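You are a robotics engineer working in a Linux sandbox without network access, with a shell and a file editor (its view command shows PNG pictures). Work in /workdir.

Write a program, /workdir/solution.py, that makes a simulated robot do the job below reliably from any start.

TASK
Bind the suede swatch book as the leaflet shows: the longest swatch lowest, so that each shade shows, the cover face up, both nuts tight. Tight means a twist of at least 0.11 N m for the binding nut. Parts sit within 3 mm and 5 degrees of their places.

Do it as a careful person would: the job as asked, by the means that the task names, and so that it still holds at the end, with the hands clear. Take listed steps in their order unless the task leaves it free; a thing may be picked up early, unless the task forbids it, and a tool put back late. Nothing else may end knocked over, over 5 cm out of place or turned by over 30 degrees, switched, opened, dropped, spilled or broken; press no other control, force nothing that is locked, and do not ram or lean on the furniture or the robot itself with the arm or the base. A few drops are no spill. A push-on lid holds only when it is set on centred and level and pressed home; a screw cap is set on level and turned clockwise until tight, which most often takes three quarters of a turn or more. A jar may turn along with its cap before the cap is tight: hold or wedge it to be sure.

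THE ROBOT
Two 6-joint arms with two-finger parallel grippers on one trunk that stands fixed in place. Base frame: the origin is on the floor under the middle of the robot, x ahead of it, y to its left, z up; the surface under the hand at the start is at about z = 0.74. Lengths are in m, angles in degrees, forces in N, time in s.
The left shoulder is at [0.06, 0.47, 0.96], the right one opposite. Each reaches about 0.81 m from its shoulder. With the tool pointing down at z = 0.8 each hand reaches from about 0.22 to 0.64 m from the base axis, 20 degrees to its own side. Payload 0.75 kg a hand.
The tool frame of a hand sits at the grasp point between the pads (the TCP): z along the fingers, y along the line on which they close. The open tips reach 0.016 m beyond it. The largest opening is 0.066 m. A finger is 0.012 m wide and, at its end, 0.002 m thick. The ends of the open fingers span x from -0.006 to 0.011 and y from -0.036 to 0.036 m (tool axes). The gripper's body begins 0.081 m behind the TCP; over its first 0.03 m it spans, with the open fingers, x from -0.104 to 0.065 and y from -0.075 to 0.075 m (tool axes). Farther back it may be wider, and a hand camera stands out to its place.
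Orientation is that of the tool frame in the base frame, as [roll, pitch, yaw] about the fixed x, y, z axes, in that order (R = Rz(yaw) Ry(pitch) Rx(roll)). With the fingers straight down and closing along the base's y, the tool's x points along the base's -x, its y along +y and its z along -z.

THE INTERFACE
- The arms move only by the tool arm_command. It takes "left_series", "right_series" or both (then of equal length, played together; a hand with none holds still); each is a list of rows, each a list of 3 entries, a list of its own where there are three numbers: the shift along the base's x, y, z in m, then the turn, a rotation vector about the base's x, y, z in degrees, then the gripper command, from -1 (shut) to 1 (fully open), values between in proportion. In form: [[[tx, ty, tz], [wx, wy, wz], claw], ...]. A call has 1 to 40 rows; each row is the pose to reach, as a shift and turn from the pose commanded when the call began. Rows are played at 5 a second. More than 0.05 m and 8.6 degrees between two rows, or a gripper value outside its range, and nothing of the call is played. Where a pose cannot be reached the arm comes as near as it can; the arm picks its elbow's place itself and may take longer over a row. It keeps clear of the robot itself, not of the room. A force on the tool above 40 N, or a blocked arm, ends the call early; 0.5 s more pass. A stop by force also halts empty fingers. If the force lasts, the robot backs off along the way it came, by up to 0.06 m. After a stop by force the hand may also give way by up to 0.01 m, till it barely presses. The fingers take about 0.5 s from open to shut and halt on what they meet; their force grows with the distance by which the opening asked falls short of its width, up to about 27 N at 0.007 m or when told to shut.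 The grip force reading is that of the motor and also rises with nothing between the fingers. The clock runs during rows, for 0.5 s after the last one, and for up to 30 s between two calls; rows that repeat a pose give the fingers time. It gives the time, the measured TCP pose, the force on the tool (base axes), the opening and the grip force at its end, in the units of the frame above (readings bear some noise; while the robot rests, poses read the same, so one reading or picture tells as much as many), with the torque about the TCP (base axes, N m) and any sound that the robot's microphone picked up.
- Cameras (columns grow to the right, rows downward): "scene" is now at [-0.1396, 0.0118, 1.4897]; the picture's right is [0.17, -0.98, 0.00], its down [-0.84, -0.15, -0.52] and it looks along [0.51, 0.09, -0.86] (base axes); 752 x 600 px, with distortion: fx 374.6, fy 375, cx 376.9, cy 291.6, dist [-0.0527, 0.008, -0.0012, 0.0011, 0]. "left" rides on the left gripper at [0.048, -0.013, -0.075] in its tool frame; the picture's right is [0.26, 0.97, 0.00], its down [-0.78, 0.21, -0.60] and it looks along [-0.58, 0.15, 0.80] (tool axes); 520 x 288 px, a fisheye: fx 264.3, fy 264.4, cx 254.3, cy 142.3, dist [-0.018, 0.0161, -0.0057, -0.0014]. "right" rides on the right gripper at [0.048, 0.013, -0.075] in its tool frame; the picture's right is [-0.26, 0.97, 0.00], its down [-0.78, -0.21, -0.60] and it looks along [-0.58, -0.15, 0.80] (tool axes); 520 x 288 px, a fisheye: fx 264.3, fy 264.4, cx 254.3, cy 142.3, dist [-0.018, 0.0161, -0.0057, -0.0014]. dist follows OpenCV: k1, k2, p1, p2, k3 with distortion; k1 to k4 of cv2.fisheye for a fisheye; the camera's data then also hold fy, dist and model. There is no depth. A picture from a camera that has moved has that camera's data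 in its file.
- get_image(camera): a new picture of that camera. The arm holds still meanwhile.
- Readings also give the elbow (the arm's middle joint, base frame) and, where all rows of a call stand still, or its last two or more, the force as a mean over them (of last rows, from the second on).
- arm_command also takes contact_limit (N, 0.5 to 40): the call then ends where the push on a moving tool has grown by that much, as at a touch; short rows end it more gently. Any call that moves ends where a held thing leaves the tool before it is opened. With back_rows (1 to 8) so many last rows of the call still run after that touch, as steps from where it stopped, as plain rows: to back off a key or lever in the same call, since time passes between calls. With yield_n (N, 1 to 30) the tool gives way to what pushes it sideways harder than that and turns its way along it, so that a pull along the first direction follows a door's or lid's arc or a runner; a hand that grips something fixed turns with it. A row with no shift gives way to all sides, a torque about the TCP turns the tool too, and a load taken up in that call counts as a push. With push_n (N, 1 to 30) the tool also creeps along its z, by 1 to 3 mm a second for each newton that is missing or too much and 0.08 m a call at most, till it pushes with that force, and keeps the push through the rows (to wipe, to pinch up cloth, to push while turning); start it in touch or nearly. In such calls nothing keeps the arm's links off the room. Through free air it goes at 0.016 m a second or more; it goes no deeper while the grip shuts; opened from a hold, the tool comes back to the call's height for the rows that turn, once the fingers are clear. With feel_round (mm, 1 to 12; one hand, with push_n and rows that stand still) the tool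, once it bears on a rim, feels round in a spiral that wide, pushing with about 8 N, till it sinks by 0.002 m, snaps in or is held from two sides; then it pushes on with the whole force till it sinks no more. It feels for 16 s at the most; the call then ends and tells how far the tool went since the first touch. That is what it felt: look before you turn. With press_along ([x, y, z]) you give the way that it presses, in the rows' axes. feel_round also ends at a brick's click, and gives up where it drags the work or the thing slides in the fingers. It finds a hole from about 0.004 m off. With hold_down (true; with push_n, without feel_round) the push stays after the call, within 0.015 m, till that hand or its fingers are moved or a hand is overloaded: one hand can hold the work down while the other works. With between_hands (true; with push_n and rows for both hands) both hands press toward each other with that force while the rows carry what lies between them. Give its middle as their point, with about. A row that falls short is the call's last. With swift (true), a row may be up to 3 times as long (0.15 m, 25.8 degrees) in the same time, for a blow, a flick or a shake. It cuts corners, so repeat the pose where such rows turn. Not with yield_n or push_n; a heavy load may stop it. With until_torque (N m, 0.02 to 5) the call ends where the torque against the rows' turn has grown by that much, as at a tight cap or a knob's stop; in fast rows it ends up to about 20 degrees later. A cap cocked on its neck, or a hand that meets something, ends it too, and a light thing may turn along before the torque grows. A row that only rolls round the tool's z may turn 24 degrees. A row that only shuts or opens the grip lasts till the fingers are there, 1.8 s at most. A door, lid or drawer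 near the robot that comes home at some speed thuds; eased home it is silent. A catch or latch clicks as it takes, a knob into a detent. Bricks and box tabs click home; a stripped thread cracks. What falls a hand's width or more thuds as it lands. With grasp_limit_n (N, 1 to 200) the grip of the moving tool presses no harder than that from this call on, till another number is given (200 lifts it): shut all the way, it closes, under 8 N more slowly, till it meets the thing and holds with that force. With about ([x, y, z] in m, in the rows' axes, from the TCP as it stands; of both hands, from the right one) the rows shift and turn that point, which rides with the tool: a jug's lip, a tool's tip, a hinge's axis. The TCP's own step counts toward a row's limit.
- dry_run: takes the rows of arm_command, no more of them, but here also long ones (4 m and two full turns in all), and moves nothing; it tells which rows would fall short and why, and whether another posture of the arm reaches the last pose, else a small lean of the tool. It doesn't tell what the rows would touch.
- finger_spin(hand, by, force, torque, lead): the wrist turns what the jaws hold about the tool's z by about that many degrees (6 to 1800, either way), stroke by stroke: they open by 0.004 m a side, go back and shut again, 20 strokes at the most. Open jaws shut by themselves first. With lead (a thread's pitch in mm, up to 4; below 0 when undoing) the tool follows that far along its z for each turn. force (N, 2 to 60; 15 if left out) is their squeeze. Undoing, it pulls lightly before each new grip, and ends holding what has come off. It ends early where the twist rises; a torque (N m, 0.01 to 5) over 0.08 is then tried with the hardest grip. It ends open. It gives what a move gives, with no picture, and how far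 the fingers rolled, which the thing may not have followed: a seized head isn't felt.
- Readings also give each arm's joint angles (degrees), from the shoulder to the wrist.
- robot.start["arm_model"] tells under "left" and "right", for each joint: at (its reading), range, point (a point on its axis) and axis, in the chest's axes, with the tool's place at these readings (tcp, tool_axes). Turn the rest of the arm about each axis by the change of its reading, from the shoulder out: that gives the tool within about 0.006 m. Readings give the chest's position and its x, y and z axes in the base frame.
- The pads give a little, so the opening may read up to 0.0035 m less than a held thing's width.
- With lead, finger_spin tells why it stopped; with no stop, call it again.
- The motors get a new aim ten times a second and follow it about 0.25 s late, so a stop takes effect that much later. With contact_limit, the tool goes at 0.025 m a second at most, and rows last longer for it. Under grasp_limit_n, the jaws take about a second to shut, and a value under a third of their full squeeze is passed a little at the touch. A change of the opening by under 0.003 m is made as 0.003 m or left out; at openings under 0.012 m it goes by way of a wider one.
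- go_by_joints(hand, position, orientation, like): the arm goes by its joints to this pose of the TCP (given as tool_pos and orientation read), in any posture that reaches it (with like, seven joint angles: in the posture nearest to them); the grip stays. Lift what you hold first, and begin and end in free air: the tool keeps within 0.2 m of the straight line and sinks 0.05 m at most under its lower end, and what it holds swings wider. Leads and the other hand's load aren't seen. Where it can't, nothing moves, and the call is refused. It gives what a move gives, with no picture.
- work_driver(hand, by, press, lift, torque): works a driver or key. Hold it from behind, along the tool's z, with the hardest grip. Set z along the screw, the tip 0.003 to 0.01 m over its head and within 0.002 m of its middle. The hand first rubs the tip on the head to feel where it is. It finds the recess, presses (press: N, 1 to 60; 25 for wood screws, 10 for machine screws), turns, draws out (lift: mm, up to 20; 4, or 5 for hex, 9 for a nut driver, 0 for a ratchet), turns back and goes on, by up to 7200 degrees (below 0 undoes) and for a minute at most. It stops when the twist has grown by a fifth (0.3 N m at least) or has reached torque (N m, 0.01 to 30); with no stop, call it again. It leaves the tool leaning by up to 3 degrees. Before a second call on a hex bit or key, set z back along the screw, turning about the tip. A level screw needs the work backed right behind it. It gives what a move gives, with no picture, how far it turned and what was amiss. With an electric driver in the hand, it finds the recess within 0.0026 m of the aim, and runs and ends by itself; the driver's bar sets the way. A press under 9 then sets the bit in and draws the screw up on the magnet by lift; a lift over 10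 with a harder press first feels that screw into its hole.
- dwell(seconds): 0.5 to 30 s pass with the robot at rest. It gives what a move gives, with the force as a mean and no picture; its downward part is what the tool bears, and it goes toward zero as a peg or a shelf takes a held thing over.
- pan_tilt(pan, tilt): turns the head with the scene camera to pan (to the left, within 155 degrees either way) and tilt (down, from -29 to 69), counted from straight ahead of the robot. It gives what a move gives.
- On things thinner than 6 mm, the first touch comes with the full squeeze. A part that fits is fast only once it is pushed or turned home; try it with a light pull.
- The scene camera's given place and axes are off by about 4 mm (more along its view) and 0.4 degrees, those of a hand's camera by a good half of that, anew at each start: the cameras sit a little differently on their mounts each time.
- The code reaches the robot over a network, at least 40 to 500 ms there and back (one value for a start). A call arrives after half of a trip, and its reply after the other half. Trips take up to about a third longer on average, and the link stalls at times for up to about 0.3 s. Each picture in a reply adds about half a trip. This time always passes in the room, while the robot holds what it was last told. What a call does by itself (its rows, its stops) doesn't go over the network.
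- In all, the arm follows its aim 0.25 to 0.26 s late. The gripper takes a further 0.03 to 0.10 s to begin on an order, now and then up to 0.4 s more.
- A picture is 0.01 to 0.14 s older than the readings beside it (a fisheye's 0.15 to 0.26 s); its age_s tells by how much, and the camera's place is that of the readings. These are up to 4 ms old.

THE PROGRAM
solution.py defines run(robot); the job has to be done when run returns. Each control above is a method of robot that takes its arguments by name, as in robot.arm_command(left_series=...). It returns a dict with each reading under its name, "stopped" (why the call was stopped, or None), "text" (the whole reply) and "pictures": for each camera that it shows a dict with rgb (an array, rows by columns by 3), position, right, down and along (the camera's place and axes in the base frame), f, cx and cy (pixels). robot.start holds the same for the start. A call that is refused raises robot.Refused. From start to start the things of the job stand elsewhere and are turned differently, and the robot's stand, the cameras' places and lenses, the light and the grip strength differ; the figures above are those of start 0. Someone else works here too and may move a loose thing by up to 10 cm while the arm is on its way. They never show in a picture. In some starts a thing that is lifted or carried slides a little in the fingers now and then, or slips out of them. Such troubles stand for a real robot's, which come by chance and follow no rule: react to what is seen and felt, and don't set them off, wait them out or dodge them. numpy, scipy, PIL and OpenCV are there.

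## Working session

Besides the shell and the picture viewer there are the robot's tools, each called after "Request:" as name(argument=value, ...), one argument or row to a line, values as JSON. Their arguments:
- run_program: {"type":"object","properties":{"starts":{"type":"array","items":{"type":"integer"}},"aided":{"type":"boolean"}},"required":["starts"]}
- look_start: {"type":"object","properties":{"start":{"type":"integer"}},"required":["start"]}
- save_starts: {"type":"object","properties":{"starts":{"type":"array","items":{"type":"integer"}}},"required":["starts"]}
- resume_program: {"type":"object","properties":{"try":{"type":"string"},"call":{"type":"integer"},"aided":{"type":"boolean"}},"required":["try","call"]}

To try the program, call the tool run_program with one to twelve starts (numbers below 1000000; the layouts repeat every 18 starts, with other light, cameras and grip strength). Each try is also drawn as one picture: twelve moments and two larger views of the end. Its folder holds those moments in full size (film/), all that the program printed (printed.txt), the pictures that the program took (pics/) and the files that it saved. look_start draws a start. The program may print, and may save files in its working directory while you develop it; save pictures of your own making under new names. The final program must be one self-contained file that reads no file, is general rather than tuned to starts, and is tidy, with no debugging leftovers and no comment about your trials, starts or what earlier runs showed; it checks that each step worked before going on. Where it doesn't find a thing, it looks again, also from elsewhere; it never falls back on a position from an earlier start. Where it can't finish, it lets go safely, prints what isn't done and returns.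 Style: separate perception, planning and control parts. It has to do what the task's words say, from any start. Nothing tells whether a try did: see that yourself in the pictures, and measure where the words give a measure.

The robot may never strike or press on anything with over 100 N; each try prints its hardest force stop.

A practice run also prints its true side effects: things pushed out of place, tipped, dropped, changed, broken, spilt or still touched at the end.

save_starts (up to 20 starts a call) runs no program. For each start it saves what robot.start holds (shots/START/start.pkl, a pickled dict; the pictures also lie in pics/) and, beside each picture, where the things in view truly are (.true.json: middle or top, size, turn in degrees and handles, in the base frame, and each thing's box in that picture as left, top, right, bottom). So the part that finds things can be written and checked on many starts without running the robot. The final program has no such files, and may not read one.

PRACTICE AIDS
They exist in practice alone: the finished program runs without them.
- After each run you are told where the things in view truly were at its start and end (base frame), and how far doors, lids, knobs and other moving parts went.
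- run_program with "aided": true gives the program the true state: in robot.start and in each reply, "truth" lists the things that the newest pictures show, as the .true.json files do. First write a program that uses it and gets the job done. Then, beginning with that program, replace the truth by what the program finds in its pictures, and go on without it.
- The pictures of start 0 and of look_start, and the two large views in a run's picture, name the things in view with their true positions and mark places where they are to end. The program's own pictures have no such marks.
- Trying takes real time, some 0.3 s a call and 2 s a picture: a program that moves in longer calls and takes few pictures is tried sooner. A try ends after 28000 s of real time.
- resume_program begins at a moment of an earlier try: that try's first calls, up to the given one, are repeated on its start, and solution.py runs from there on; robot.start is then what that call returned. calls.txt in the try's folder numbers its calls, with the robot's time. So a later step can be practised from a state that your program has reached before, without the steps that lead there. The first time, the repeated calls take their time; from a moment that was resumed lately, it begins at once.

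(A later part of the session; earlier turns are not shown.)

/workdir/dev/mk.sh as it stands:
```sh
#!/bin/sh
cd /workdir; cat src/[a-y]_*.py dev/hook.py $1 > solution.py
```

```bash
cd /workdir && dev/mk.sh dev/none.py && wc -l src/*.py solution.py && cat src/p_job.py
```

```text
   171 src/a_geometry.py
   262 src/b_camera.py
   121 src/c_fit.py
   160 src/d_shapes.py
   172 src/e_survey.py
   102 src/f_locate.py
   368 src/h_plan.py
   171 src/i_plan_nuts.py
   220 src/k_arm.py
   169 src/m_hands.py
    84 src/n_flats.py
   147 src/o_nuts.py
   205 src/p_job.py
  2461 solution.py
  4813 total


# ======================================================================================
# The job
# ======================================================================================

ROUGHLY = 0.016              # how far off a wide picture may place a thing


class Job:
    SETBACKS_A_STEP = 6

    def __init__(self, robot):
        self.hands = Hands(robot)
        self.bench, self.arms = self.hands.bench, self.hands.arms
        self.flats, self.nuts = FlatWork(self.hands), NutWork(self.hands)
        self.ready = False
        self.tight = set()

    # ---- knowing where things are

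    def _find_flat(self, survey, part):
        """A loose part in a wide picture. One that has left its place lies on the mat, unless it's over a stand."""
        known = self.bench.loose.get(part)
        frame = survey.flat(part, part.rest + part.thick if known is None else known[2, 3])
        if frame is None or part not in self.bench.stands:
            return frame
        if known is not None and part.apart(frame, known) < ROUGHLY:
            return known
        return survey.flat(part, self.bench.floor_under(part, frame) + part.thick)

    def _take_stock(self):
        """Finds everything that is still to go into the book; gives the book's frame too, if it's seen."""
        bench, book, loose, nuts = self.bench, None, {}, []
        for survey in self.hands.surveys():
            bench.leaflet = survey.leaflet
            book = survey.book(bench.top) if book is None else book
            nuts = max(nuts, survey.nuts(), key=len)
            found = {part: self._find_flat(survey, part) for part in bench.unbound if part not in loose}
            loose.update({part: frame for part, frame in found.items() if frame is not None})
            bench.loose.update(loose)
            bench.nuts = nuts
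            if book is not None and len(loose) == len(bench.unbound) and len(nuts) >= len(bench.bare_posts):
                break
        for part, frame in loose.items():
            bench.stands.setdefault(part, stand_under(part, frame))
        return book

    def _examine(self, part):
        """Takes a close look at a loose part, which may lie aslant, or be in the book after all."""
        bench = self.bench
        views = self.hands.close_views(apply(bench.loose[part], [part.middle, 0, 0]))
        frame = find_astray([Survey(view, bench.leaflet) for view in views], part, bench.loose[part])
        if frame is not None:
            bench.loose[part] = frame
            near = part.apart(frame, bench.book @ shift(z=top_of(part))) < ROUGHLY
            book = find_book(views, part, bench.book, 0.012) if near else None
            if book is not None and part.apart(frame, book @ shift(z=top_of(part))) < 0.003:
                bench.add_to_book(part, book)

    def _look_at_book(self, guess):
        """Sees just where the book is, and which of its posts have nuts on; says whether it was found."""
        bench, closed = self.bench, self.bench.top is PLATE
        views = self.hands.close_views(apply(guess, [0.02, 0, 0]))
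        book = find_book(views, bench.top, guess, 0.03, () if closed else (0, 1))
        if book is not None:
            bench.book = book
        if book is not None and closed:
            nuts = {post: find_nut_on_post(views, bench.post_tip(post)) for post in (0, 1) if post not in self.tight}
            bench.capped = {post: NUT_SEAT for post in self.tight}
            bench.capped.update({post: nut[2, 3] - MAT_Z for post, nut in nuts.items() if nut is not None})
        return book is not None

    def _get_ready(self):
        """Finds everything, and learns the errors of the arms and of the head."""
        bench, hands = self.bench, self.hands
        bench.book = from_head = needed(self._take_stock(), 'the back board is not to be seen')
        for arm in self.arms[::-1]:
            hands.calibrate(arm)
        if not self._look_at_book(from_head):
            raise Setback('the back board is not where it seemed to be')
        error = (bench.book - from_head) @ [BOARD.middle, 0, 0, 1]
        hands.head_error = shift(*error[:2])
        bench.shift_all_but_book(hands.head_error)
        self.ready = True

    def _start_afresh(self):
        """After a setback: frees the hands and finds out how things stand now."""
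        bench = self.bench
        self._empty_hands()
        seen = self._take_stock()
        if bench.unbound and bench.unbound[0] in bench.loose:
            self._examine(bench.unbound[0])
        if seen is None or BOARD.apart(seen, bench.book) < ROUGHLY or not self._look_at_book(seen):
            self._look_at_book(bench.book)

    def _empty_hands(self):
        self.hands.loosen()
        for arm in self.arms:
            if arm.held:
                self.hands.lay_down(arm, needed(best_set_down(self.bench, self.arms, arm), 'there is no free place'))

    # ---- the steps

    def _place_board(self):
        move = better_place_for_board(self.bench, self.arms)
        if move:
            arm, grasp, goal = move
            self.flats.take(arm, BOARD, self.bench.book @ shift(z=BOARD.thick), grasp)
            self.hands.lay_down(arm, goal)

    def _bind(self, part):
        bench = self.bench
        if bench.top is part:
            return
        if bench.top is BOARD:
            self._place_board()
        frame = needed(bench.loose.get(part), 'the %s is not to be seen' % part.name)
        cost, arm, grasp, frame = best_binding(bench, self.arms, part, frame)
        move = best_staging(bench, self.arms, part, frame) if cost > 15 else None
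        if move:
            self.flats.take(move[0], part, frame, move[1])
            self.hands.lay_down(move[0], move[2])
            cost, arm, grasp, frame = best_binding(bench, self.arms, part, move[2])
        if cost > HOPELESS:
            raise Setback('the %s is out of reach' % part.name)
        self.flats.take(arm, part, frame, grasp)
        self.flats.put_on_posts(arm)

    def _nut_for(self, hold):
        """A nut that the turning arm can take while the book is held; one that is out of its reach is fetched."""
        bench = self.bench
        if not bench.nuts:
            raise Setback('there is no nut to be seen')
        costs = [best_nut_grasp(bench.with_holder(hold.blocks), hold.turner, nut)[0] for nut in bench.nuts]
        if min(costs) > 6:
            moves = [(*best_nut_staging(bench, self.arms, hold, nut), nut) for nut in bench.nuts]
            cost, arm, grasp, goal, nut = min(moves, key=lambda move: move[0])
            if cost < min(min(costs), HOPELESS):
                self.nuts.take(arm, nut, grasp)
                self.hands.lay_down(arm, goal)
                return bench.nuts[-1]
        if min(costs) > HOPELESS:
            raise Setback('the nuts are out of reach')
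        return bench.nuts[np.argmin(costs)]

    def _fasten(self, post):
        bench = self.bench
        if post in self.tight:
            return
        hold = best_hold(bench, self.arms, post)
        if hold.cost == np.inf:
            raise Setback('the book is out of reach')
        if post in bench.capped:
            self.nuts.hold_book(hold)
            self.nuts.return_to_post(hold, post)
        else:
            nut = self._nut_for(hold)
            self.nuts.hold_book(hold)
            self.nuts.take(hold.turner, nut, best_nut_grasp(bench, hold.turner, nut)[1])
            self.nuts.start_on_post(hold, post)
        self.nuts.tighten(hold, post)
        self.tight.add(post)
        self.hands.park()

    # ---- seeing it through

    def _persist(self, step, *arguments):
        """Tries a step until it works, shunning the postures in which it went wrong; says whether it did."""
        for arm in self.arms:
            arm.shunned = []
        for attempt in range(self.SETBACKS_A_STEP):
            try:
                if attempt and self.ready:
                    self._start_afresh()
                step(*arguments)
                return True
            except Setback as setback:
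                print('Setback: %s.' % setback)
                if self.hands.working:
                    self.hands.working.shunned.append(self.hands.working.joints)
        return False

    def _stand_down(self):
        self._empty_hands()
        self.hands.park()

    def left_undone(self):
        return (['the %s is not in the book' % part.name for part in self.bench.unbound]
                + ['the nut on post %d is not tight' % (post + 1) for post in (0, 1) if post not in self.tight])

    def do(self):
        steps = [(self._get_ready,)] + [(self._bind, part) for part in PILE[1:]] + [(self._fasten, post) for post in (0, 1)]
        for step in steps:
            if not self._persist(*step):
                break
        self.ready = False
        self._persist(self._stand_down)


def run(robot):
    job = Job(robot)
    job.do()
    undone = job.left_undone()
    print('Not done: %s.' % '; '.join(undone) if undone else 'The book is bound and both nuts are tight.')
```

```bash
cd /workdir && cat src/n_flats.py src/m_hands.py
```

```text
# ======================================================================================
# Control: flat parts
# ======================================================================================

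PAST_THREADS = 0.0135        # so far below the posts' tips, a part can no longer catch where their threads end


class FlatWork:
    def __init__(self, hands):
        self.hands, self.bench = hands, hands.bench

    def take(self, arm, part, frame, grasp):
        tip = shift(*apply(grasp, TIP))
        arm.jaws(part.width + SPARE)
        self.hands.travel(arm, frame @ grasp)
        frame = needed(find_flat(arm.look(), part, frame, 0.018), 'the %s is not where it was' % part.name)
        for _ in range(3):
            arm.line(shift(z=0.018) @ frame @ grasp, 0.006)
            frame = needed(find_flat(arm.look(), part, frame, 0), 'the %s has moved' % part.name)
            miss = self.hands.lower(arm, frame @ tip, inverse(grasp) @ tip, (0.009, 0.004, 0))
            if np.linalg.norm(miss[:2]) < 0.003 and -0.0015 < miss[2] < 0.002:
                break
        else:
            raise Setback('the fingers do not get down beside the %s' % part.name)
        self.hands.grasp(arm, part, frame, EDGE_GRIP)
        self.bench.loose.pop(part, None)

    def _off_tips(self, arm):
        """Where the lower rims of the held part's holes are, as seen from the posts' tips."""
        part, frame = arm.held
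        holes = apply(inverse(self.bench.book) @ arm.tool @ frame, lattice_of(HOLE_X, [0], [-part.thick]))
        return holes - lattice_of(HOLE_X, [0], [POST_HEIGHT])

    def _work_down(self, arm, depth):
        """Takes the held part so far down the posts, wiggling it where it catches; says whether it got there."""
        def lacking():
            return self._off_tips(arm)[:, 2] + depth
        part, frame = arm.held
        arm.glide(self.bench.book @ shift(z=POST_HEIGHT + part.thick - depth), frame, 0.002, learn=False)
        for angle in (2, 3):
            if lacking().mean() > 0.002:
                arm.wiggle(np.radians(angle))
        self.hands.check_held(arm)
        return lacking().mean() < 0.003 and lacking().max() < max(0.003, depth / 3)

    def _enter_posts(self, arm):
        """Lowers the part in the hand onto the posts; says whether they have gone into its holes."""
        part, frame = arm.held
        tips = self.bench.book @ shift(z=POST_HEIGHT + part.thick)
        arm.line(shift(z=0.02) @ tips @ inverse(frame), 0.008)
        frame = self.hands.check_held(arm)
        for attempt in range(5):
            if attempt or tilt_of(arm.tool @ frame) > np.radians(2):
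                arm.line(shift(z=0.02) @ tips @ inverse(frame), 0.005)
            self.hands.lower(arm, tips, frame, (0.011, 0.006, 0.003))
            if np.linalg.norm(self._off_tips(arm)[:, :2], axis=1).max() < 0.001 + 0.0001 * attempt:
                break
        return self._work_down(arm, 0.0055)

    def put_on_posts(self, arm):
        bench, (part, _) = self.bench, arm.held
        for _ in range(4):
            over_posts = bench.book @ shift(z=POST_HEIGHT + part.thick) @ inverse(arm.held[1])
            self.hands.travel(arm, side_viewpoint(bench, arm, over_posts))
            self.hands.sight_book([arm.look()], 0.012)
            if self._enter_posts(arm):
                break
        else:
            raise Setback('the %s does not go onto the posts' % part.name)
        fingertips = apply(inverse(arm.held[1]), finger_points(arm.width))[:, 2].min()
        depth = POST_HEIGHT - top_of(part) + part.thick + min(0.0, fingertips + part.thick) - 0.0005
        for stage in [PAST_THREADS] * (depth > PAST_THREADS + 0.004) + [depth]:
            if not any(self._work_down(arm, stage) for _ in range(3)):
                raise Setback('the %s sticks on the posts' % part.name)
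        self.hands.let_go(arm, part)
        bench.loose[part] = bench.book @ shift(z=top_of(part))
        self.hands.rise(arm)
        view = arm.look()
        book = find_book([view], part, bench.book, 0.008)
        if book is None or not lies_in_book([view], part, book):
            raise Setback('the %s is not seen in the book' % part.name)
        bench.add_to_book(part, book)


# ======================================================================================
# Control: getting about, looking round, and what is done with any part
# ======================================================================================

EDGE_GRIP, FIRM_GRIP, HARDEST_GRIP = 14, 25, 200         # N


def needed(found, what):
    if found is None:
        raise Setback(what)
    return found


def raised(tool, height=CARRY_Z):
    return shift(z=max(0.0, height - apply(tool, TIP)[2])) @ tool


class Hands:
    """Both arms at the bench. One works at a time, while the other waits out of the way."""

    def __init__(self, robot):
        self.robot, self.bench = robot, Bench()
        lattice = Lattice()
        self.arms = [Arm(robot, side, lattice) for side in ('left', 'right')]
        self.head_error = np.eye(4)
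        self.working = self.holding = None
        for arm in self.arms:
            arm.jump(arm.kin.solve(self._rest_pose(arm)))

    # ---- getting about

    @staticmethod
    def _rest_pose(arm):
        return hand_pose(*(arm.kin.shoulder + [0.18, 0, 0.075]), np.pi)

    def rise(self, arm):
        """Straight up to where the hand can travel."""
        goal = raised(arm.tool)
        if goal[2, 3] > arm.tool[2, 3] + 0.006:
            arm.line(goal, 0.008)
        if not arm.aim_known:
            arm.jump(arm.joints)

    def _park_working(self):
        if self.working:
            self.travel(self.working, self._rest_pose(self.working))
            self.working = None

    def park(self):
        """Takes both arms out of the way, the one that holds the book last."""
        self._park_working()
        if self.holding:
            self.working, self.holding, self.bench.holder = self.holding, None, []
            self.working.relax()
            self._park_working()

    def travel(self, arm, tool):
        if self.working is not arm:
            self._park_working()
            self.working = arm
        self.rise(arm)
        arm.sweep(needed(best_way(self.bench, arm, raised(tool)), 'there is no way for the %s arm' % arm.side))

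    def lower(self, arm, target, point, heights):
        """Lets a frame that rides on the tool down onto the target by stages; gives what it still lacks."""
        for height in heights:
            arm.glide(shift(z=height) @ target, point)
        return gap(shift(z=heights[-1]) @ target, arm.tool @ point)

    # ---- looking round

    def calibrate(self, arm):
        """Looks at the mat's grid in several postures, and at the fingers, to learn the arm's errors."""
        side = np.sign(arm.kin.shoulder[1])
        middle, views, mounted = 0.075 + 0.095 * side, [], False
        for across in (0.0, 0.06 * side, 0.12 * side):
            for x, z, yaw, lean in ((0.36, 0.865, 180, 0), (0.4, 0.845, -90, 25), (0.4, 0.845, 90, -10), (0.36, 0.845, 180, -15)):
                self.travel(arm, hand_pose(x, middle + across, z, np.radians(yaw * side), np.radians(lean)))
                views.append(arm.look())
                mounted = mounted or (len(views) >= 3 and arm.measure_mount(views[-3:]))
                if mounted and len(arm.calibration.fixes) >= 4:
                    return
        raise Setback('the %s arm could not be calibrated' % arm.side)

    def surveys(self):
        """Wide pictures of the bench, one after another: by the head, then by each hand from above."""
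        self.park()
        for pan, tilt in ((10, 52), (-10, 50), (30, 50)):
            self.robot.pan_tilt(pan=pan, tilt=tilt)
            view = View(self.robot.get_image(camera='scene')['pictures']['scene'])
            view.pose = self.head_error @ view.pose
            yield Survey(view, self.bench.leaflet)
        for arm in self.arms:
            for across in (0.25, 0.45):
                y = arm.kin.shoulder[1] - across * np.sign(arm.kin.shoulder[1])
                self.travel(arm, hand_pose(0.36, y, 0.97, np.pi))
                yield Survey(arm.look(), self.bench.leaflet)

    def close_views(self, place):
        """Two pictures of a place by an open hand, from unlike sides."""
        arm, tools = best_viewpoints(self.bench, self.arms, place)
        arm.jaws(Arm.OPENING)
        views = []
        for tool in tools:
            self.travel(arm, tool)
            views.append(arm.look())
        return views

    def sight_book(self, views, reach):
        bench = self.bench
        book = find_book(views, bench.top, bench.book, reach, bench.bare_posts)
        bench.book = needed(book, 'the book is not where it was')

    # ---- what a hand holds

    def check_held(self, arm, guess=None):
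        """Sees how the thing lies in the fingers by now."""
        part, frame = arm.held
        view, guess = arm.look(), arm.tool @ frame if guess is None else guess
        if not arm.grips(part):
            raise Setback('the %s is not in the hand' % part.name)
        guess = shift(*-apply(inverse(arm.tool), guess[:3, 3])[1] * arm.tool[:3, 1]) @ guess
        frame = find_nut(view, guess, 0.003) if part is NUT else find_held(view, part, guess)
        arm.held = part, inverse(arm.tool) @ needed(frame, 'the %s is askew in the hand' % part.name)
        return arm.held[1]

    def grasp(self, arm, part, frame, force):
        """Shuts the fingers on a thing that lies between them, makes sure of it and lifts it clear."""
        arm.held = part, inverse(arm.tool) @ frame
        arm.jaws(0, force)
        try:
            self.check_held(arm, frame)
        except Setback:
            self.let_go(arm, part)
            raise
        arm.line(shift(z=0.012) @ arm.tool, 0.003)

    def let_go(self, arm, part):
        arm.relax()
        arm.jaws(part.width + SPARE)
        arm.held = None

    def loosen(self):
        """Opens the working hand, unless it carries something."""
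        arm = self.working
        if arm and not (arm.held and arm.grips(arm.held[0])):
            if arm.held and arm.held[0] in self.bench.unbound:
                self.bench.note(arm.held[0], levelled(arm.tool @ arm.held[1], arm.held[0].rest))
            arm.held = None
            arm.relax()
            arm.jaws(max(arm.width, NUT.width + SPARE))

    def lay_down(self, arm, goal):
        """Sets the thing in the hand down in the given frame."""
        part, frame = arm.held
        self.travel(arm, goal @ inverse(frame))
        arm.line(shift(z=0.018) @ goal @ inverse(frame), 0.006)
        try:
            frame = self.check_held(arm)
        except Setback:
            if not arm.grips(part):
                raise
        lowest = apply(goal @ inverse(frame), finger_points(arm.width))[:, 2].min()
        self.lower(arm, shift(z=max(0.0, MAT_Z - lowest)) @ goal, frame, (0.008, 0.003, 0))
        self.let_go(arm, part)
        self.bench.note(part, goal)
        self.rise(arm)
```

```bash
cd /workdir && cat src/k_arm.py src/o_nuts.py
```

```text
# ======================================================================================
# Control: one arm
# ======================================================================================

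class Setback(Exception):
    """A step didn't work out, but the job may go on after a fresh look."""


class Arm:
    """Moves one arm in the world frame, allowing for the sag and the friction of its joints."""

    OPENING = 0.066
    FINE = [1, 3, 4, 5]      # shoulder and wrist: the joints that make short moves well
    STIFFNESS = np.array([43, 265, 227, 10, 37, 10.4])       # N m for each radian that a joint trails its aim

    def __init__(self, robot, side, lattice):
        self.robot, self.side, self.lattice = robot, side, lattice
        start = robot.start
        self.kin = Kinematics(start['arm_model'][side], np.array(start['chest position']))
        self.read(start)
        self.calibration = Calibration(self.kin, inverse(self.kin.forward(self.joints)) @ self._picture().pose)
        self.extra_sag, self.extra_play = np.zeros(6), np.zeros(6)
        self.aim = self.joints + self._lag(self.joints, 0)
        self.aim_known = False
        self.claw = 1.0
        self.held = None         # or a thing and its frame in the tool's
        self.last_view = None
        self.shunned = []        # postures in which something went wrong

    # ---- state

    def read(self, reply):
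        self.reply = reply
        joints = self.kin.from_readings(reply[self.side + '_joint angles'])
        read = pose(Rotation.from_euler('xyz', reply[self.side + '_orientation'], degrees=True).as_matrix(),
                    reply[self.side + '_tool_pos'])
        self.joints = self._refined(joints, read, np.eye(4))
        self.width = reply[self.side + '_grip_width']
        self.force = np.array(reply[self.side + '_wrist_force'])
        self.torque = np.array(reply[self.side + '_wrist_torque'])

    def _refined(self, joints, read, mount):
        model = self.kin.forward(joints) @ mount
        weighted = self.kin.jacobian(joints, model[:3, 3]).T * np.repeat([50.0, 1.0], 3)
        normal = weighted @ self.kin.jacobian(joints, model[:3, 3]) + 0.5 * np.eye(6)
        return joints + np.linalg.solve(normal, weighted @ gap(read, model))

    @property
    def tool(self):
        return self.calibration.tool(self.joints)

    def grips(self, part):
        return self.claw == -1 and abs(self.width - part.width) < 0.005

    def _lag(self, joints, heading):
        """How far the aim has to lie beyond joints that move the given ways (-1, 0 or 1)."""
        tool, _, points = self.kin.chain(joints)
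        lever = -self.kin.jacobian(joints, (tool[:3, 3] + points[3]) / 2)[2]
        sag = np.array([0.02, 0.31, -0.46, 0, -0.04, 0]) - np.array([0, 3.17, 0, 5.25, 3.46, 0]) * lever
        play = np.array([0.33, 0.11, 0.36, 0.11, 0.03, 0.26]) + np.array([0, 1.25, 0, 1.34, 1.28, 0]) * np.abs(lever)
        return np.radians(sag + play * heading) + self.extra_sag + self.extra_play * heading

    # ---- commands

    def _command(self, call, **arguments):
        try:
            self.read(call(**arguments))
        except self.robot.Refused as refusal:
            raise Setback('a move of the %s arm was refused: %s' % (self.side, refusal))

    def _play(self, aims, **options):
        """Plays joint aims as rows of the tool."""
        for first in range(0, len(aims), 40):
            origin = self.kin.forward(self.aim)
            steps = [gap(self.kin.forward(aim), origin) for aim in aims[first:first + 40]]
            rows = [[step[:3].tolist(), np.degrees(step[3:]).tolist(), self.claw] for step in steps]
            self._command(self.robot.arm_command, **{self.side + '_series': rows}, **options)
            self.aim = aims[first:first + 40][-1]
            trouble = self.reply['stopped'] or next((key for key in self.reply if 'out of reach' in key), None)
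            if trouble:
                self.aim, self.aim_known = self.joints + self._lag(self.joints, 0), False
                raise Setback('the %s arm did not finish its move: %s' % (self.side, trouble))

    def jump(self, joints):
        """Goes through free air by an absolute command, after which the aim is known exactly."""
        aim = joints + self._lag(joints, 0)
        tool = self.kin.forward(aim)
        self._command(self.robot.go_by_joints, hand=self.side, position=tool[:3, 3].tolist(),
                      orientation=Rotation.from_matrix(tool[:3, :3]).as_euler('xyz', degrees=True).tolist(),
                      like=self.kin.to_readings(aim))
        self.aim_known = not self.reply['stopped']
        self.aim = aim if self.aim_known else self.joints + self._lag(self.joints, 0)

    def follow(self, path, learn=False, **options):
        """Takes the joints through the readings in path, one a row."""
        before, aims, last = self.joints, [], self.joints
        for joints in path:
            heading = np.clip((joints - last) / np.radians(0.03), -1, 1)
            aims.append(joints + self._lag(joints, heading))
            last = joints
        self._play(aims + aims[-1:], **options)
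        if learn:
            slid = (np.abs(heading) == 1) & ((self.joints - before) * heading > np.radians(0.1))
            surprise = slid * np.clip(path[-1] - self.joints, -0.006, 0.006)
            self.extra_sag += 0.15 * surprise
            self.extra_play += 0.15 * surprise * heading

    def _spaced(self, at, step, angle):
        """Joints at(s) for s up to 1, close enough for rows of the given length and turn."""
        tools = [self.kin.forward(at(s)) for s in np.linspace(0, 1, 13)]
        moves = np.array([gap(b, a) for a, b in zip(tools, tools[1:])])
        count = 12 * max(np.linalg.norm(moves[:, :3], axis=1).max() / step,
                         np.linalg.norm(moves[:, 3:], axis=1).max() / np.radians(angle))
        count = int(np.ceil(max(count, 2)))
        return [at((i + 1) / count) for i in range(count)]

    def line(self, target, step=0.012, **options):
        """Moves the tool along a straight line."""
        start = self.tool
        way = gap(target, start)
        path = self._spaced(lambda s: self.calibration.joints(nudged(start, way * s)), step, 3)
        if np.abs(np.diff([self.joints] + path, axis=0)).max() > 0.5 or self.kin.margin(path[-1]) < -0.1:
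            raise Setback('the %s arm cannot go straight there' % self.side)
        self.follow(path, **options)

    def sweep(self, way, step=0.03):
        """Moves briskly along a way that is given by evenly spaced joints."""
        marks = np.linspace(0, 1, len(way))
        self.follow(self._spaced(lambda s: np.array([np.interp(s, marks, joint) for joint in way.T]), step, 6))

    def glide(self, target, point, step=0.0015, learn=True):
        """Brings point, a frame that rides on the tool, to the target's place and yaw; its tilt is left free."""
        joints, calibration = self.joints.copy(), self.calibration
        start = self.tool @ point
        way = gap(target, start)
        count = max(3, int(np.ceil(np.linalg.norm(way[:3]) / step)))
        path = []
        for row in range(1, count + 1):
            goal = nudged(start, way * row / count)
            for _ in range(2):
                slopes = calibration.jacobian(joints, point)[np.ix_([0, 1, 2, 5], self.FINE)]
                joints[self.FINE] += np.linalg.solve(slopes, gap(goal, calibration.tool(joints) @ point)[[0, 1, 2, 5]])
            path.append(joints.copy())
        self.follow(path, learn)

    def jaws(self, width, force=None):
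        self.claw = float(np.clip(2 * width / self.OPENING - 1, -1, 1))
        options = {} if force is None else {'grasp_limit_n': force}
        self._play([self.aim] * 2, **options)

    def relax(self):
        """Takes the load off the joints, so that the hand stays put when it lets go."""
        self._play([self.joints + self._lag(self.joints, 0)] * 2)

    def bear_down(self, force):
        """Presses the fingertips straight down on what they touch."""
        lever = -self.kin.jacobian(self.joints, apply(self.kin.forward(self.joints), TIP))[2]
        rest = self.joints + self._lag(self.joints, 0)
        self._play([rest + share * force * lever / self.STIFFNESS for share in (0.3, 0.6, 1, 1)])

    def roll(self, angle, point=None):
        """Turns the last joint; below zero, that is clockwise for a hand that points down.

        If point, a frame that rides on the tool, is given, the shoulder and the wrist keep it in its place.
        """
        count = int(np.ceil(abs(angle) / np.radians(18 if point is None else 6)))
        aims, steadying = [self.aim], self.FINE[:3]
        for _ in range(count):
            aim = aims[-1] + [0, 0, 0, 0, 0, angle / count]
            if point is not None:
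                before, after = ((self.kin.forward(joints) @ point)[:3, 3] for joints in (aims[-1], aim))
                aim[steadying] += np.linalg.solve(self.kin.jacobian(aim, after)[:3, steadying], before - after)
            aims.append(aim)
        self._play(aims[1:] + aims[-1:])

    def wiggle(self, angle):
        """Rolls the hand to and fro."""
        self._play([self.aim + [0, 0, 0, 0, 0, way * angle] for way in (1, 1, -1, -1, 1, 1, -1, -1, 0, 0)])

    @property
    def twist(self):
        """The clockwise torque of the last joint, with its own friction."""
        return self.torque[2]

    # ---- sight

    def _picture(self):
        return View(self.robot.get_image(camera=self.side)['pictures'][self.side])

    def look(self):
        """A picture from the hand, placed in the world frame; a fix on the grid improves the calibration."""
        view = self._picture()
        self.joints = self._refined(self.joints, view.pose, self.calibration.read_mount)
        view.pose = self.calibration.camera(self.joints)
        hide_fingers(view, self.tool, self.width)
        if self.held:
            hide_load(view, self.held[0], self.tool @ self.held[1])
        found = grid_fix(view, loose=len(self.calibration.fixes) < 3)
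        camera = found and self.lattice.place(*found, view.pose, self.calibration)
        if camera is not None:
            self.calibration.add(self.joints, camera, found[1])
            view.pose, view.fixed = self.calibration.camera(self.joints), True
        self.last_view = view
        return view

    def measure_mount(self, views):
        """Finds where the camera sits on the hand from the outline of the open fingers."""
        calibration, outline = self.calibration, fingers_outline(self.width)
        views = [copy.copy(view) for view in views]
        for view in views:
            view.pose, view.hidden = calibration.read_mount, 0 * view.hidden
        guess = likeliest(views[-1:], lambda eye: outline, np.eye(4), steps_within(0.009, 0.006, 0.0105, pitch=0.0015), 3)
        fit = Fit(views, lambda eye: outline, guess, [0.005] * 3 + [0.002] * 3)
        if min(fit.support(0), fit.support(2)) < 0.5:
            return False
        calibration.mean[6:9] = gap(inverse(fit.frame) @ calibration.read_mount, calibration.read_mount)[:3]
        calibration.spread[6:9] = 0.0004
        return True


# ======================================================================================
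# Control: nuts
# ======================================================================================

PITCH = 0.001
NUT_SEAT = top_of(PLATE) + 0.0007        # the height in the book at which a nut begins to clamp
ENOUGH_TWIST = 0.18                      # N m; the 0.11 asked for, and a margin for the noise of the reading
RUNNING_GRIP = pose(UPRIGHT, (0, 0, 0.0195))             # a nut in the tool's frame: on the wrist's axis,
WRENCHING_GRIP = pose(UPRIGHT, (0.0045, 0, 0.0178))      # or deep in the middle of the pads


class NutWork:
    def __init__(self, hands):
        self.hands, self.bench = hands, hands.bench

    def hold_book(self, hold):
        """Presses shut fingers on the swatches' tails, so that the book can't turn along with a nut."""
        arm, tool, tip = hold.holder, self.bench.book @ hold.pose, shift(*TIP)
        arm.jaws(0, FIRM_GRIP)
        self.hands.travel(arm, tool)
        arm.line(shift(z=0.02) @ tool, 0.006)
        arm.look()
        self.hands.lower(arm, tool @ tip, tip, (0.01, 0.004, 0))
        arm.bear_down(10)
        self.hands.working, self.hands.holding = None, arm
        self.bench.holder = arm_blocks(arm, arm.tool)
        self._check_hold(hold, arm.reply)

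    def _check_hold(self, hold, reply):
        hold.holder.read(reply)
        miss = apply(self.bench.book @ hold.pose, TIP) - apply(hold.holder.tool, TIP)
        if np.linalg.norm(miss[:2]) > 0.015 or not -0.004 < miss[2] < 0.008:
            raise Setback('the %s hand does not rest on the book' % hold.holder.side)

    def take(self, arm, nut, grasp):
        arm.jaws(NUT.width + SPARE)
        self.hands.travel(arm, nut @ grasp)
        frame = needed(find_nut(arm.look(), nut, 0.018), 'the nut is not where it was')
        for _ in range(4):
            arm.line(shift(z=0.018) @ frame @ grasp, 0.006)
            frame = needed(find_nut(arm.look(), frame, 0), 'the nut has moved')
            miss = self.hands.lower(arm, frame, inverse(grasp), (0.009, 0.004, 0))
            along, across = np.abs(miss[:3] @ arm.tool[:3, :2])
            if along < 0.0015 and across < 0.003 and abs(miss[2]) < 0.002:
                break
        else:
            raise Setback('the fingers do not get down beside the nut')
        arm.relax()
        self.hands.grasp(arm, NUT, frame, FIRM_GRIP)
        self.bench.nuts = [other for other in self.bench.nuts if other is not nut]

    def _enter_post(self, hold, post):
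        """Lowers the nut in the hand onto a post; says whether that has gone into its bore."""
        arm = hold.turner
        tip = at_roll(arm, self.bench.post_tip(post), arm.held[1], hold.first)
        for attempt in range(5):
            arm.line(shift(z=0.02) @ tip @ inverse(arm.held[1]), 0.006)
            nut = self.hands.check_held(arm) if attempt == 0 else arm.held[1]
            if np.linalg.norm(self.hands.lower(arm, tip, nut, (0.011, 0.006, 0.002))[:2]) < 0.0008 + 0.0001 * attempt:
                arm.glide(shift(z=-0.003) @ tip, nut, learn=False)
                if (arm.tool @ nut)[2, 3] < tip[2, 3] - 0.0013:
                    return True
        return False

    def start_on_post(self, hold, post):
        """Sets the nut in the hand on a post and gives it its first stroke."""
        arm, bench = hold.turner, self.bench
        for _ in range(2):
            over_post = at_roll(arm, bench.post_tip(post), arm.held[1], hold.first) @ inverse(arm.held[1])
            self.hands.travel(arm, side_viewpoint(bench, arm, over_post))
            self.hands.sight_book([arm.look()], 0.016)
            if self._enter_post(hold, post):
                break
        else:
            raise Setback('the nut does not go onto the post')
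        bench.capped[post], arm.held = POST_HEIGHT - 0.0025, None
        arm.bear_down(7)
        arm.roll(hold.last - arm.aim[5])
        self.hands.let_go(arm, NUT)

    def return_to_post(self, hold, post):
        """Brings the open hand over a nut that is on its post already."""
        arm = hold.turner
        arm.jaws(NUT.width + SPARE)
        tool = at_roll(arm, self.bench.post_tip(post), RUNNING_GRIP, hold.first) @ inverse(RUNNING_GRIP)
        self.hands.travel(arm, tool)
        self.hands.sight_book([arm.look()], 0.016)

    def _wind_back(self, hold, post, nut):
        """Lifts the open hand, rolls it back for a new stroke, and sees on the way how far the nut has got."""
        arm, views = hold.turner, []
        arm.line(shift(z=0.008) @ at_roll(arm, nut, RUNNING_GRIP, arm.joints[5]) @ inverse(RUNNING_GRIP), 0.003)
        for roll in (max(hold.last, hold.first - np.pi), hold.first):
            arm.roll(roll - arm.aim[5])
            views.append(arm.look())
        self.hands.sight_book(views, 0.008)
        self._check_hold(hold, arm.reply)
        nut = needed(find_nut_on_post(views, self.bench.post_tip(post)), 'the nut is not seen on its post')
        self.bench.capped[post] = nut[2, 3] - MAT_Z
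        return nut

    @staticmethod
    def _grip(arm, nut, point, force):
        goal = nut @ pose(about(2, yaw_of(arm.tool @ point)))
        arm.glide(shift(z=0.003) @ goal, point)
        for _ in range(5):
            arm.glide(goal, point, learn=False)
            if np.abs(gap(goal, arm.tool @ point)[:3]).max() < 0.001:
                break
        arm.relax()
        arm.jaws(0, force)
        if not arm.grips(NUT):
            raise Setback('the fingers have missed the nut')

    def _wrench(self, hold, nut, idle):
        """One stroke with the hardest grip, in short steps. Gives the greatest twist that two steps running had."""
        arm, twists, strained = hold.turner, [0.0, 0.0], 0
        for _ in range(3):
            arm.roll(np.radians(-3))
            idle.append(arm.twist)
        self._grip(arm, nut, WRENCHING_GRIP, HARDEST_GRIP)
        while arm.aim[5] > hold.last and strained < 18 and np.mean(twists[-2:]) < ENOUGH_TWIST:
            arm.roll(np.radians(-5 if strained or twists[-1] > 0.05 else -10), WRENCHING_GRIP)
            twists.append(arm.twist - np.median(idle))
            strained += bool(strained or np.mean(twists[-2:]) > 0.09)
        return np.convolve(twists, [0.5, 0.5], 'valid').max()

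    def tighten(self, hold, post):
        """Runs the nut on a post down, stroke by stroke, until it's tight."""
        arm, idle, twist = hold.turner, [], 0.0
        advance = PITCH * (hold.first - hold.last) / (2 * np.pi)
        nut = shift(*(self.bench.book @ shift(HOLE_X[post], 0, self.bench.capped[post]))[:3, 3])
        for _ in range(int(0.011 / advance)):
            nut = self._wind_back(hold, post, nut)
            left = self.bench.capped[post] - NUT_SEAT
            if twist >= ENOUGH_TWIST and left < 0.0015:
                return
            if left > advance + 0.0005:
                self._grip(arm, nut, RUNNING_GRIP, FIRM_GRIP)
                arm.bear_down(7 if left > 0.004 else 3)
                arm.roll(hold.last - arm.aim[5])
            else:
                twist = self._wrench(hold, nut, idle)
            self.hands.let_go(arm, NUT)
        raise Setback('the nut does not get tight')
```

Request:
run_program(
  starts=[0,1,2,4],
  aided=true,
)

```text
start 0: the program ran to its end; ended at 286 s after 105 calls; force stops 0; side effects: sb brown is still touched; picture: runs/046_start0/film.png
truly, at the start (base frame, m): back board middle [0.397, 0.086, 0.763], turned 144.0 degrees; brown swatch middle [0.466, -0.147, 0.758], turned -93.0 degrees; red swatch middle [0.405, 0.328, 0.758], turned -84.0 degrees; orange swatch middle [0.316, -0.14, 0.758], turned -93.0 degrees; beige swatch middle [0.554, 0.343, 0.758], turned -84.0 degrees; green swatch middle [0.33, 0.32, 0.758], turned -84.0 degrees; blue swatch middle [0.541, -0.15, 0.758], turned -93.0 degrees; grey swatch middle [0.48, 0.335, 0.758], turned -84.0 degrees; front cover middle [0.391, -0.143, 0.758], turned -93.0 degrees; binding plate middle [0.524, 0.06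, 0.757], turned -91.0 degrees; binding nut middle [0.348, 0.222, 0.746], turned 4.0 degrees; binding nut middle [0.576, 0.032, 0.746], turned 52.0 degrees; swatch rack middle [0.429, -0.145, 0.748], turned -93.0 degrees; plate rest middle [0.524, 0.06, 0.747], turned -91.0 degrees; swatch rack middle [0.442, 0.332, 0.748], turned -84.0 degrees; swatch book leaflet middle [0.679, 0.07, 0.885], turned -90.0 degrees
truly, at the end (base frame, m): back board middle [0.316, 0.047, 0.763], turned -91.0 degrees; brown swatch middle [0.316, 0.048, 0.785], turned -91.0 degrees; red swatch middle [0.405, 0.328, 0.758], turned -84.0 degrees; orange swatch middle [0.316, -0.14, 0.758], turned -93.0 degrees; beige swatch middle [0.554, 0.343, 0.758], turned -84.0 degrees; green swatch middle [0.33, 0.32, 0.758], turned -84.0 degrees; blue swatch middle [0.541, -0.15, 0.758], turned -93.0 degrees; grey swatch middle [0.48, 0.335, 0.758], turned -84.0 degrees; front cover middle [0.391, -0.143, 0.758], turned -93.0 degrees; binding plate middle [0.524, 0.06, 0.757], turned -91.0 degrees; binding nut middle [0.348, 0.222, 0.746], turned 4.0 degrees; binding nut middle [0.576, 0.032, 0.746], turned 52.0 degrees; plate rest middle [0.524, 0.06, 0.747], turned -91.0 degrees; swatch rack middle [0.429, -0.145, 0.748], turned -93.0 degrees; swatch rack middle [0.442, 0.332, 0.748], turned -84.0 degrees; brass letter middle [0.392, 0.502, 0.763], turned -90.0 degrees
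Setback: the left arm did not finish its move: stopped in row 9 (left hand): the held thing left the tool; the commanded pose is now the measured one.
  at t=120.6
ne 2342, in do
    if not self._persist(*step):
           ~~~~~~~~~~~~~^^^^^^^
  File "solution.py", line 2437, in persist
    return _persist(self,step,*a)
  File "solution.py", line 2323, in _persist
    step(*arguments)
    ~~~~^^^^^^^^^^^^
  File "solution.py", line 2275, in _bind
    self.flats.put_on_posts(arm)
    ~~~~~~~~~~~~~~~~~~~~~~~^^^^^
  File "solution.py", line 2396, in g
    try: r=f(self,*a,**k)
           ~^^^^^^^^^^^^^
  File "solution.py", line 1990, in put_on_posts
    for stage in [PAST_THREADS] * (depth > PAST_THREADS + 0.004) + [depth]:
                 ~~~~~~~~~~~~~~~^~~~~~~~~~~~~~~~~~~~~~~~~~~~~~~~
TypeError: can't multiply sequence by non-int of type 'numpy.bool'

start 1: the program ran to its end; ended at 194 s after 80 calls; force stops 0; side effects: sb brown is still touched; picture: runs/046_start1/film.png
truly, at the start (base frame, m): back board middle [0.446, 0.062, 0.763], turned 76.0 degrees; brown swatch middle [0.466, -0.187, 0.758], turned -89.0 degrees; red swatch middle [0.379, 0.259, 0.758], turned -95.0 degrees; orange swatch middle [0.316, -0.19, 0.758], turned -89.0 degrees; beige swatch middle [0.528, 0.246, 0.758], turned -95.0 degrees; green swatch middle [0.304, 0.266, 0.758], turned -95.0 degrees; blue swatch middle [0.541, -0.186, 0.758], turned -89.0 degrees; grey swatch middle [0.454, 0.253, 0.758], turned -95.0 degrees; front cover middle [0.391, -0.189, 0.758], turned -89.0 degrees; binding plate middle [0.528, 0.016, 0.757], turned -88.0 degrees; binding nut middle [0.301, -0.067, 0.746], turned -86.0 degrees; binding nut middle [0.327, 0.046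, 0.746], turned -24.0 degrees; swatch rack middle [0.428, -0.188, 0.748], turned -89.0 degrees; swatch rack middle [0.416, 0.256, 0.748], turned -95.0 degrees; plate rest middle [0.528, 0.016, 0.747], turned -88.0 degrees; swatch book leaflet middle [0.67, 0.042, 0.885], turned -93.0 degrees
truly, at the end (base frame, m): back board middle [0.387, 0.037, 0.763], turned -105.0 degrees; brown swatch middle [0.386, 0.039, 0.782], turned -106.0 degrees; red swatch middle [0.379, 0.259, 0.758], turned -95.0 degrees; orange swatch middle [0.316, -0.19, 0.758], turned -89.0 degrees; beige swatch middle [0.528, 0.246, 0.758], turned -95.0 degrees; green swatch middle [0.304, 0.266, 0.758], turned -95.0 degrees; grey swatch middle [0.454, 0.253, 0.758], turned -95.0 degrees; front cover middle [0.391, -0.189, 0.758], turned -89.0 degrees; binding plate middle [0.528, 0.016, 0.757], turned -88.0 degrees; binding nut middle [0.301, -0.067, 0.746], turned -86.0 degrees; binding nut middle [0.327, 0.046, 0.746], turned -24.0 degrees; plate rest middle [0.528, 0.016, 0.747], turned -88.0 degrees; swatch rack middle [0.416, 0.256, 0.748], turned -95.0 degrees; swatch rack middle [0.428, -0.188, 0.748], turned -89.0 degrees; swatch book leaflet middle [0.67, 0.042, 0.885], turned -93.0 degrees; brass letter middle [0.392, 0.452, 0.763], turned -90.0 degrees
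ne 2342, in do
    if not self._persist(*step):
           ~~~~~~~~~~~~~^^^^^^^
  File "solution.py", line 2437, in persist
    return _persist(self,step,*a)
  File "solution.py", line 2323, in _persist
    step(*arguments)
    ~~~~^^^^^^^^^^^^
  File "solution.py", line 2275, in _bind
    self.flats.put_on_posts(arm)
    ~~~~~~~~~~~~~~~~~~~~~~~^^^^^
  File "solution.py", line 2396, in g
    try: r=f(self,*a,**k)
           ~^^^^^^^^^^^^^
  File "solution.py", line 1990, in put_on_posts
    for stage in [PAST_THREADS] * (depth > PAST_THREADS + 0.004) + [depth]:
                 ~~~~~~~~~~~~~~~^~~~~~~~~~~~~~~~~~~~~~~~~~~~~~~~
TypeError: can't multiply sequence by non-int of type 'numpy.bool'

start 2: the program ran to its end; ended at 125 s after 59 calls; force stops 0; side effects: sb brown is still touched; picture: runs/046_start2/film.png
truly, at the start (base frame, m): back board middle [0.354, 0.109, 0.763], turned -102.0 degrees; brown swatch middle [0.467, -0.094, 0.758], turned -89.0 degrees; red swatch middle [0.383, 0.343, 0.758], turned -71.0 degrees; orange swatch middle [0.317, -0.097, 0.758], turned -89.0 degrees; beige swatch middle [0.525, 0.392, 0.758], turned -71.0 degrees; green swatch middle [0.312, 0.319, 0.758], turned -71.0 degrees; blue swatch middle [0.542, -0.092, 0.758], turned -89.0 degrees; grey swatch middle [0.454, 0.368, 0.758], turned -71.0 degrees; front cover middle [0.392, -0.095, 0.758], turned -89.0 degrees; binding plate middle [0.528, 0.146, 0.757], turned -89.0 degrees; binding nut middle [0.438, 0.128, 0.746], turned -137.0 degrees; binding nut middle [0.613, -0.146, 0.746], turned -29.0 degrees; swatch rack middle [0.429, -0.095, 0.748], turned -89.0 degrees; plate rest middle [0.528, 0.146, 0.747], turned -89.0 degrees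; swatch rack middle [0.419, 0.355, 0.748], turned -71.0 degrees; swatch book leaflet middle [0.661, 0.175, 0.885], turned -90.0 degrees
truly, at the end (base frame, m): back board middle [0.354, 0.109, 0.763], turned -102.0 degrees; brown swatch middle [0.355, 0.111, 0.784], turned -102.0 degrees; red swatch middle [0.383, 0.343, 0.758], turned -71.0 degrees; orange swatch middle [0.317, -0.097, 0.758], turned -89.0 degrees; beige swatch middle [0.525, 0.392, 0.758], turned -71.0 degrees; green swatch middle [0.312, 0.319, 0.758], turned -71.0 degrees; blue swatch middle [0.542, -0.092, 0.758], turned -89.0 degrees; grey swatch middle [0.454, 0.368, 0.758], turned -71.0 degrees; front cover middle [0.392, -0.095, 0.758], turned -89.0 degrees; binding plate middle [0.528, 0.146, 0.757], turned -89.0 degrees; binding nut middle [0.438, 0.128, 0.746], turned -137.0 degrees; binding nut middle [0.613, -0.146, 0.746], turned -29.0 degrees; plate rest middle [0.528, 0.146, 0.747], turned -89.0 degrees; swatch rack middle [0.419, 0.355, 0.748], turned -71.0 degrees; swatch book leaflet middle [0.661, 0.175, 0.885], turned -90.0 degrees; swatch rack middle [0.429, -0.095, 0.748], turned -89.0 degrees
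ne 2342, in do
    if not self._persist(*step):
           ~~~~~~~~~~~~~^^^^^^^
  File "solution.py", line 2437, in persist
    return _persist(self,step,*a)
  File "solution.py", line 2323, in _persist
    step(*arguments)
    ~~~~^^^^^^^^^^^^
  File "solution.py", line 2275, in _bind
    self.flats.put_on_posts(arm)
    ~~~~~~~~~~~~~~~~~~~~~~~^^^^^
  File "solution.py", line 2396, in g
    try: r=f(self,*a,**k)
           ~^^^^^^^^^^^^^
  File "solution.py", line 1990, in put_on_posts
    for stage in [PAST_THREADS] * (depth > PAST_THREADS + 0.004) + [depth]:
                 ~~~~~~~~~~~~~~~^~~~~~~~~~~~~~~~~~~~~~~~~~~~~~~~
TypeError: can't multiply sequence by non-int of type 'numpy.bool'

start 4: the program ran to its end; ended at 173 s after 79 calls; force stops 0; side effects: sb brown is still touched; picture: runs/046_start4/film.png
truly, at the start (base frame, m): back board middle [0.322, 0.152, 0.763], turned 100.0 degrees; brown swatch middle [0.428, -0.125, 0.758], turned -95.0 degrees; red swatch middle [0.35, 0.343, 0.758], turned -92.0 degrees; orange swatch middle [0.278, -0.112, 0.758], turned -95.0 degrees; beige swatch middle [0.5, 0.336, 0.758], turned -92.0 degrees; green swatch middle [0.275, 0.346, 0.758], turned -92.0 degrees; blue swatch middle [0.502, -0.132, 0.758], turned -95.0 degrees; grey swatch middle [0.425, 0.339, 0.758], turned -92.0 degrees; front cover middle [0.353, -0.119, 0.758], turned -95.0 degrees; binding plate middle [0.506, 0.058, 0.757], turned -84.0 degrees; binding nut middle [0.414, 0.121, 0.746], turned -161.0 degrees; binding nut middle [0.407, 0.165, 0.746], turned 150.0 degrees; swatch rack middle [0.39, -0.122, 0.748], turned -95.0 degrees; swatch rack middle [0.387, 0.341, 0.748], turned -92.0 degrees; swatch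 book leaflet middle [0.628, 0.081, 0.885], turned -89.0 degrees; plate rest middle [0.506, 0.058, 0.747], turned -84.0 degrees
truly, at the end (base frame, m): back board middle [0.328, 0.073, 0.763], turned -105.0 degrees; brown swatch middle [0.327, 0.074, 0.783], turned -105.0 degrees; red swatch middle [0.35, 0.343, 0.758], turned -92.0 degrees; orange swatch middle [0.278, -0.112, 0.758], turned -95.0 degrees; beige swatch middle [0.5, 0.336, 0.758], turned -92.0 degrees; green swatch middle [0.275, 0.346, 0.758], turned -92.0 degrees; blue swatch middle [0.502, -0.132, 0.758], turned -95.0 degrees; grey swatch middle [0.425, 0.339, 0.758], turned -92.0 degrees; front cover middle [0.353, -0.119, 0.758], turned -95.0 degrees; binding plate middle [0.506, 0.058, 0.757], turned -84.0 degrees; binding nut middle [0.414, 0.121, 0.746], turned -161.0 degrees; binding nut middle [0.407, 0.165, 0.746], turned 150.0 degrees; plate rest middle [0.506, 0.058, 0.747], turned -84.0 degrees; swatch rack middle [0.387, 0.341, 0.748], turned -92.0 degrees; swatch rack middle [0.39, -0.122, 0.748], turned -95.0 degrees; swatch book leaflet middle [0.628, 0.081, 0.885], turned -89.0 degrees
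ne 2342, in do
    if not self._persist(*step):
           ~~~~~~~~~~~~~^^^^^^^
  File "solution.py", line 2437, in persist
    return _persist(self,step,*a)
  File "solution.py", line 2323, in _persist
    step(*arguments)
    ~~~~^^^^^^^^^^^^
  File "solution.py", line 2275, in _bind
    self.flats.put_on_posts(arm)
    ~~~~~~~~~~~~~~~~~~~~~~~^^^^^
  File "solution.py", line 2396, in g
    try: r=f(self,*a,**k)
           ~^^^^^^^^^^^^^
  File "solution.py", line 1990, in put_on_posts
    for stage in [PAST_THREADS] * (depth > PAST_THREADS + 0.004) + [depth]:
                 ~~~~~~~~~~~~~~~^~~~~~~~~~~~~~~~~~~~~~~~~~~~~~~~
TypeError: can't multiply sequence by non-int of type 'numpy.bool'
```

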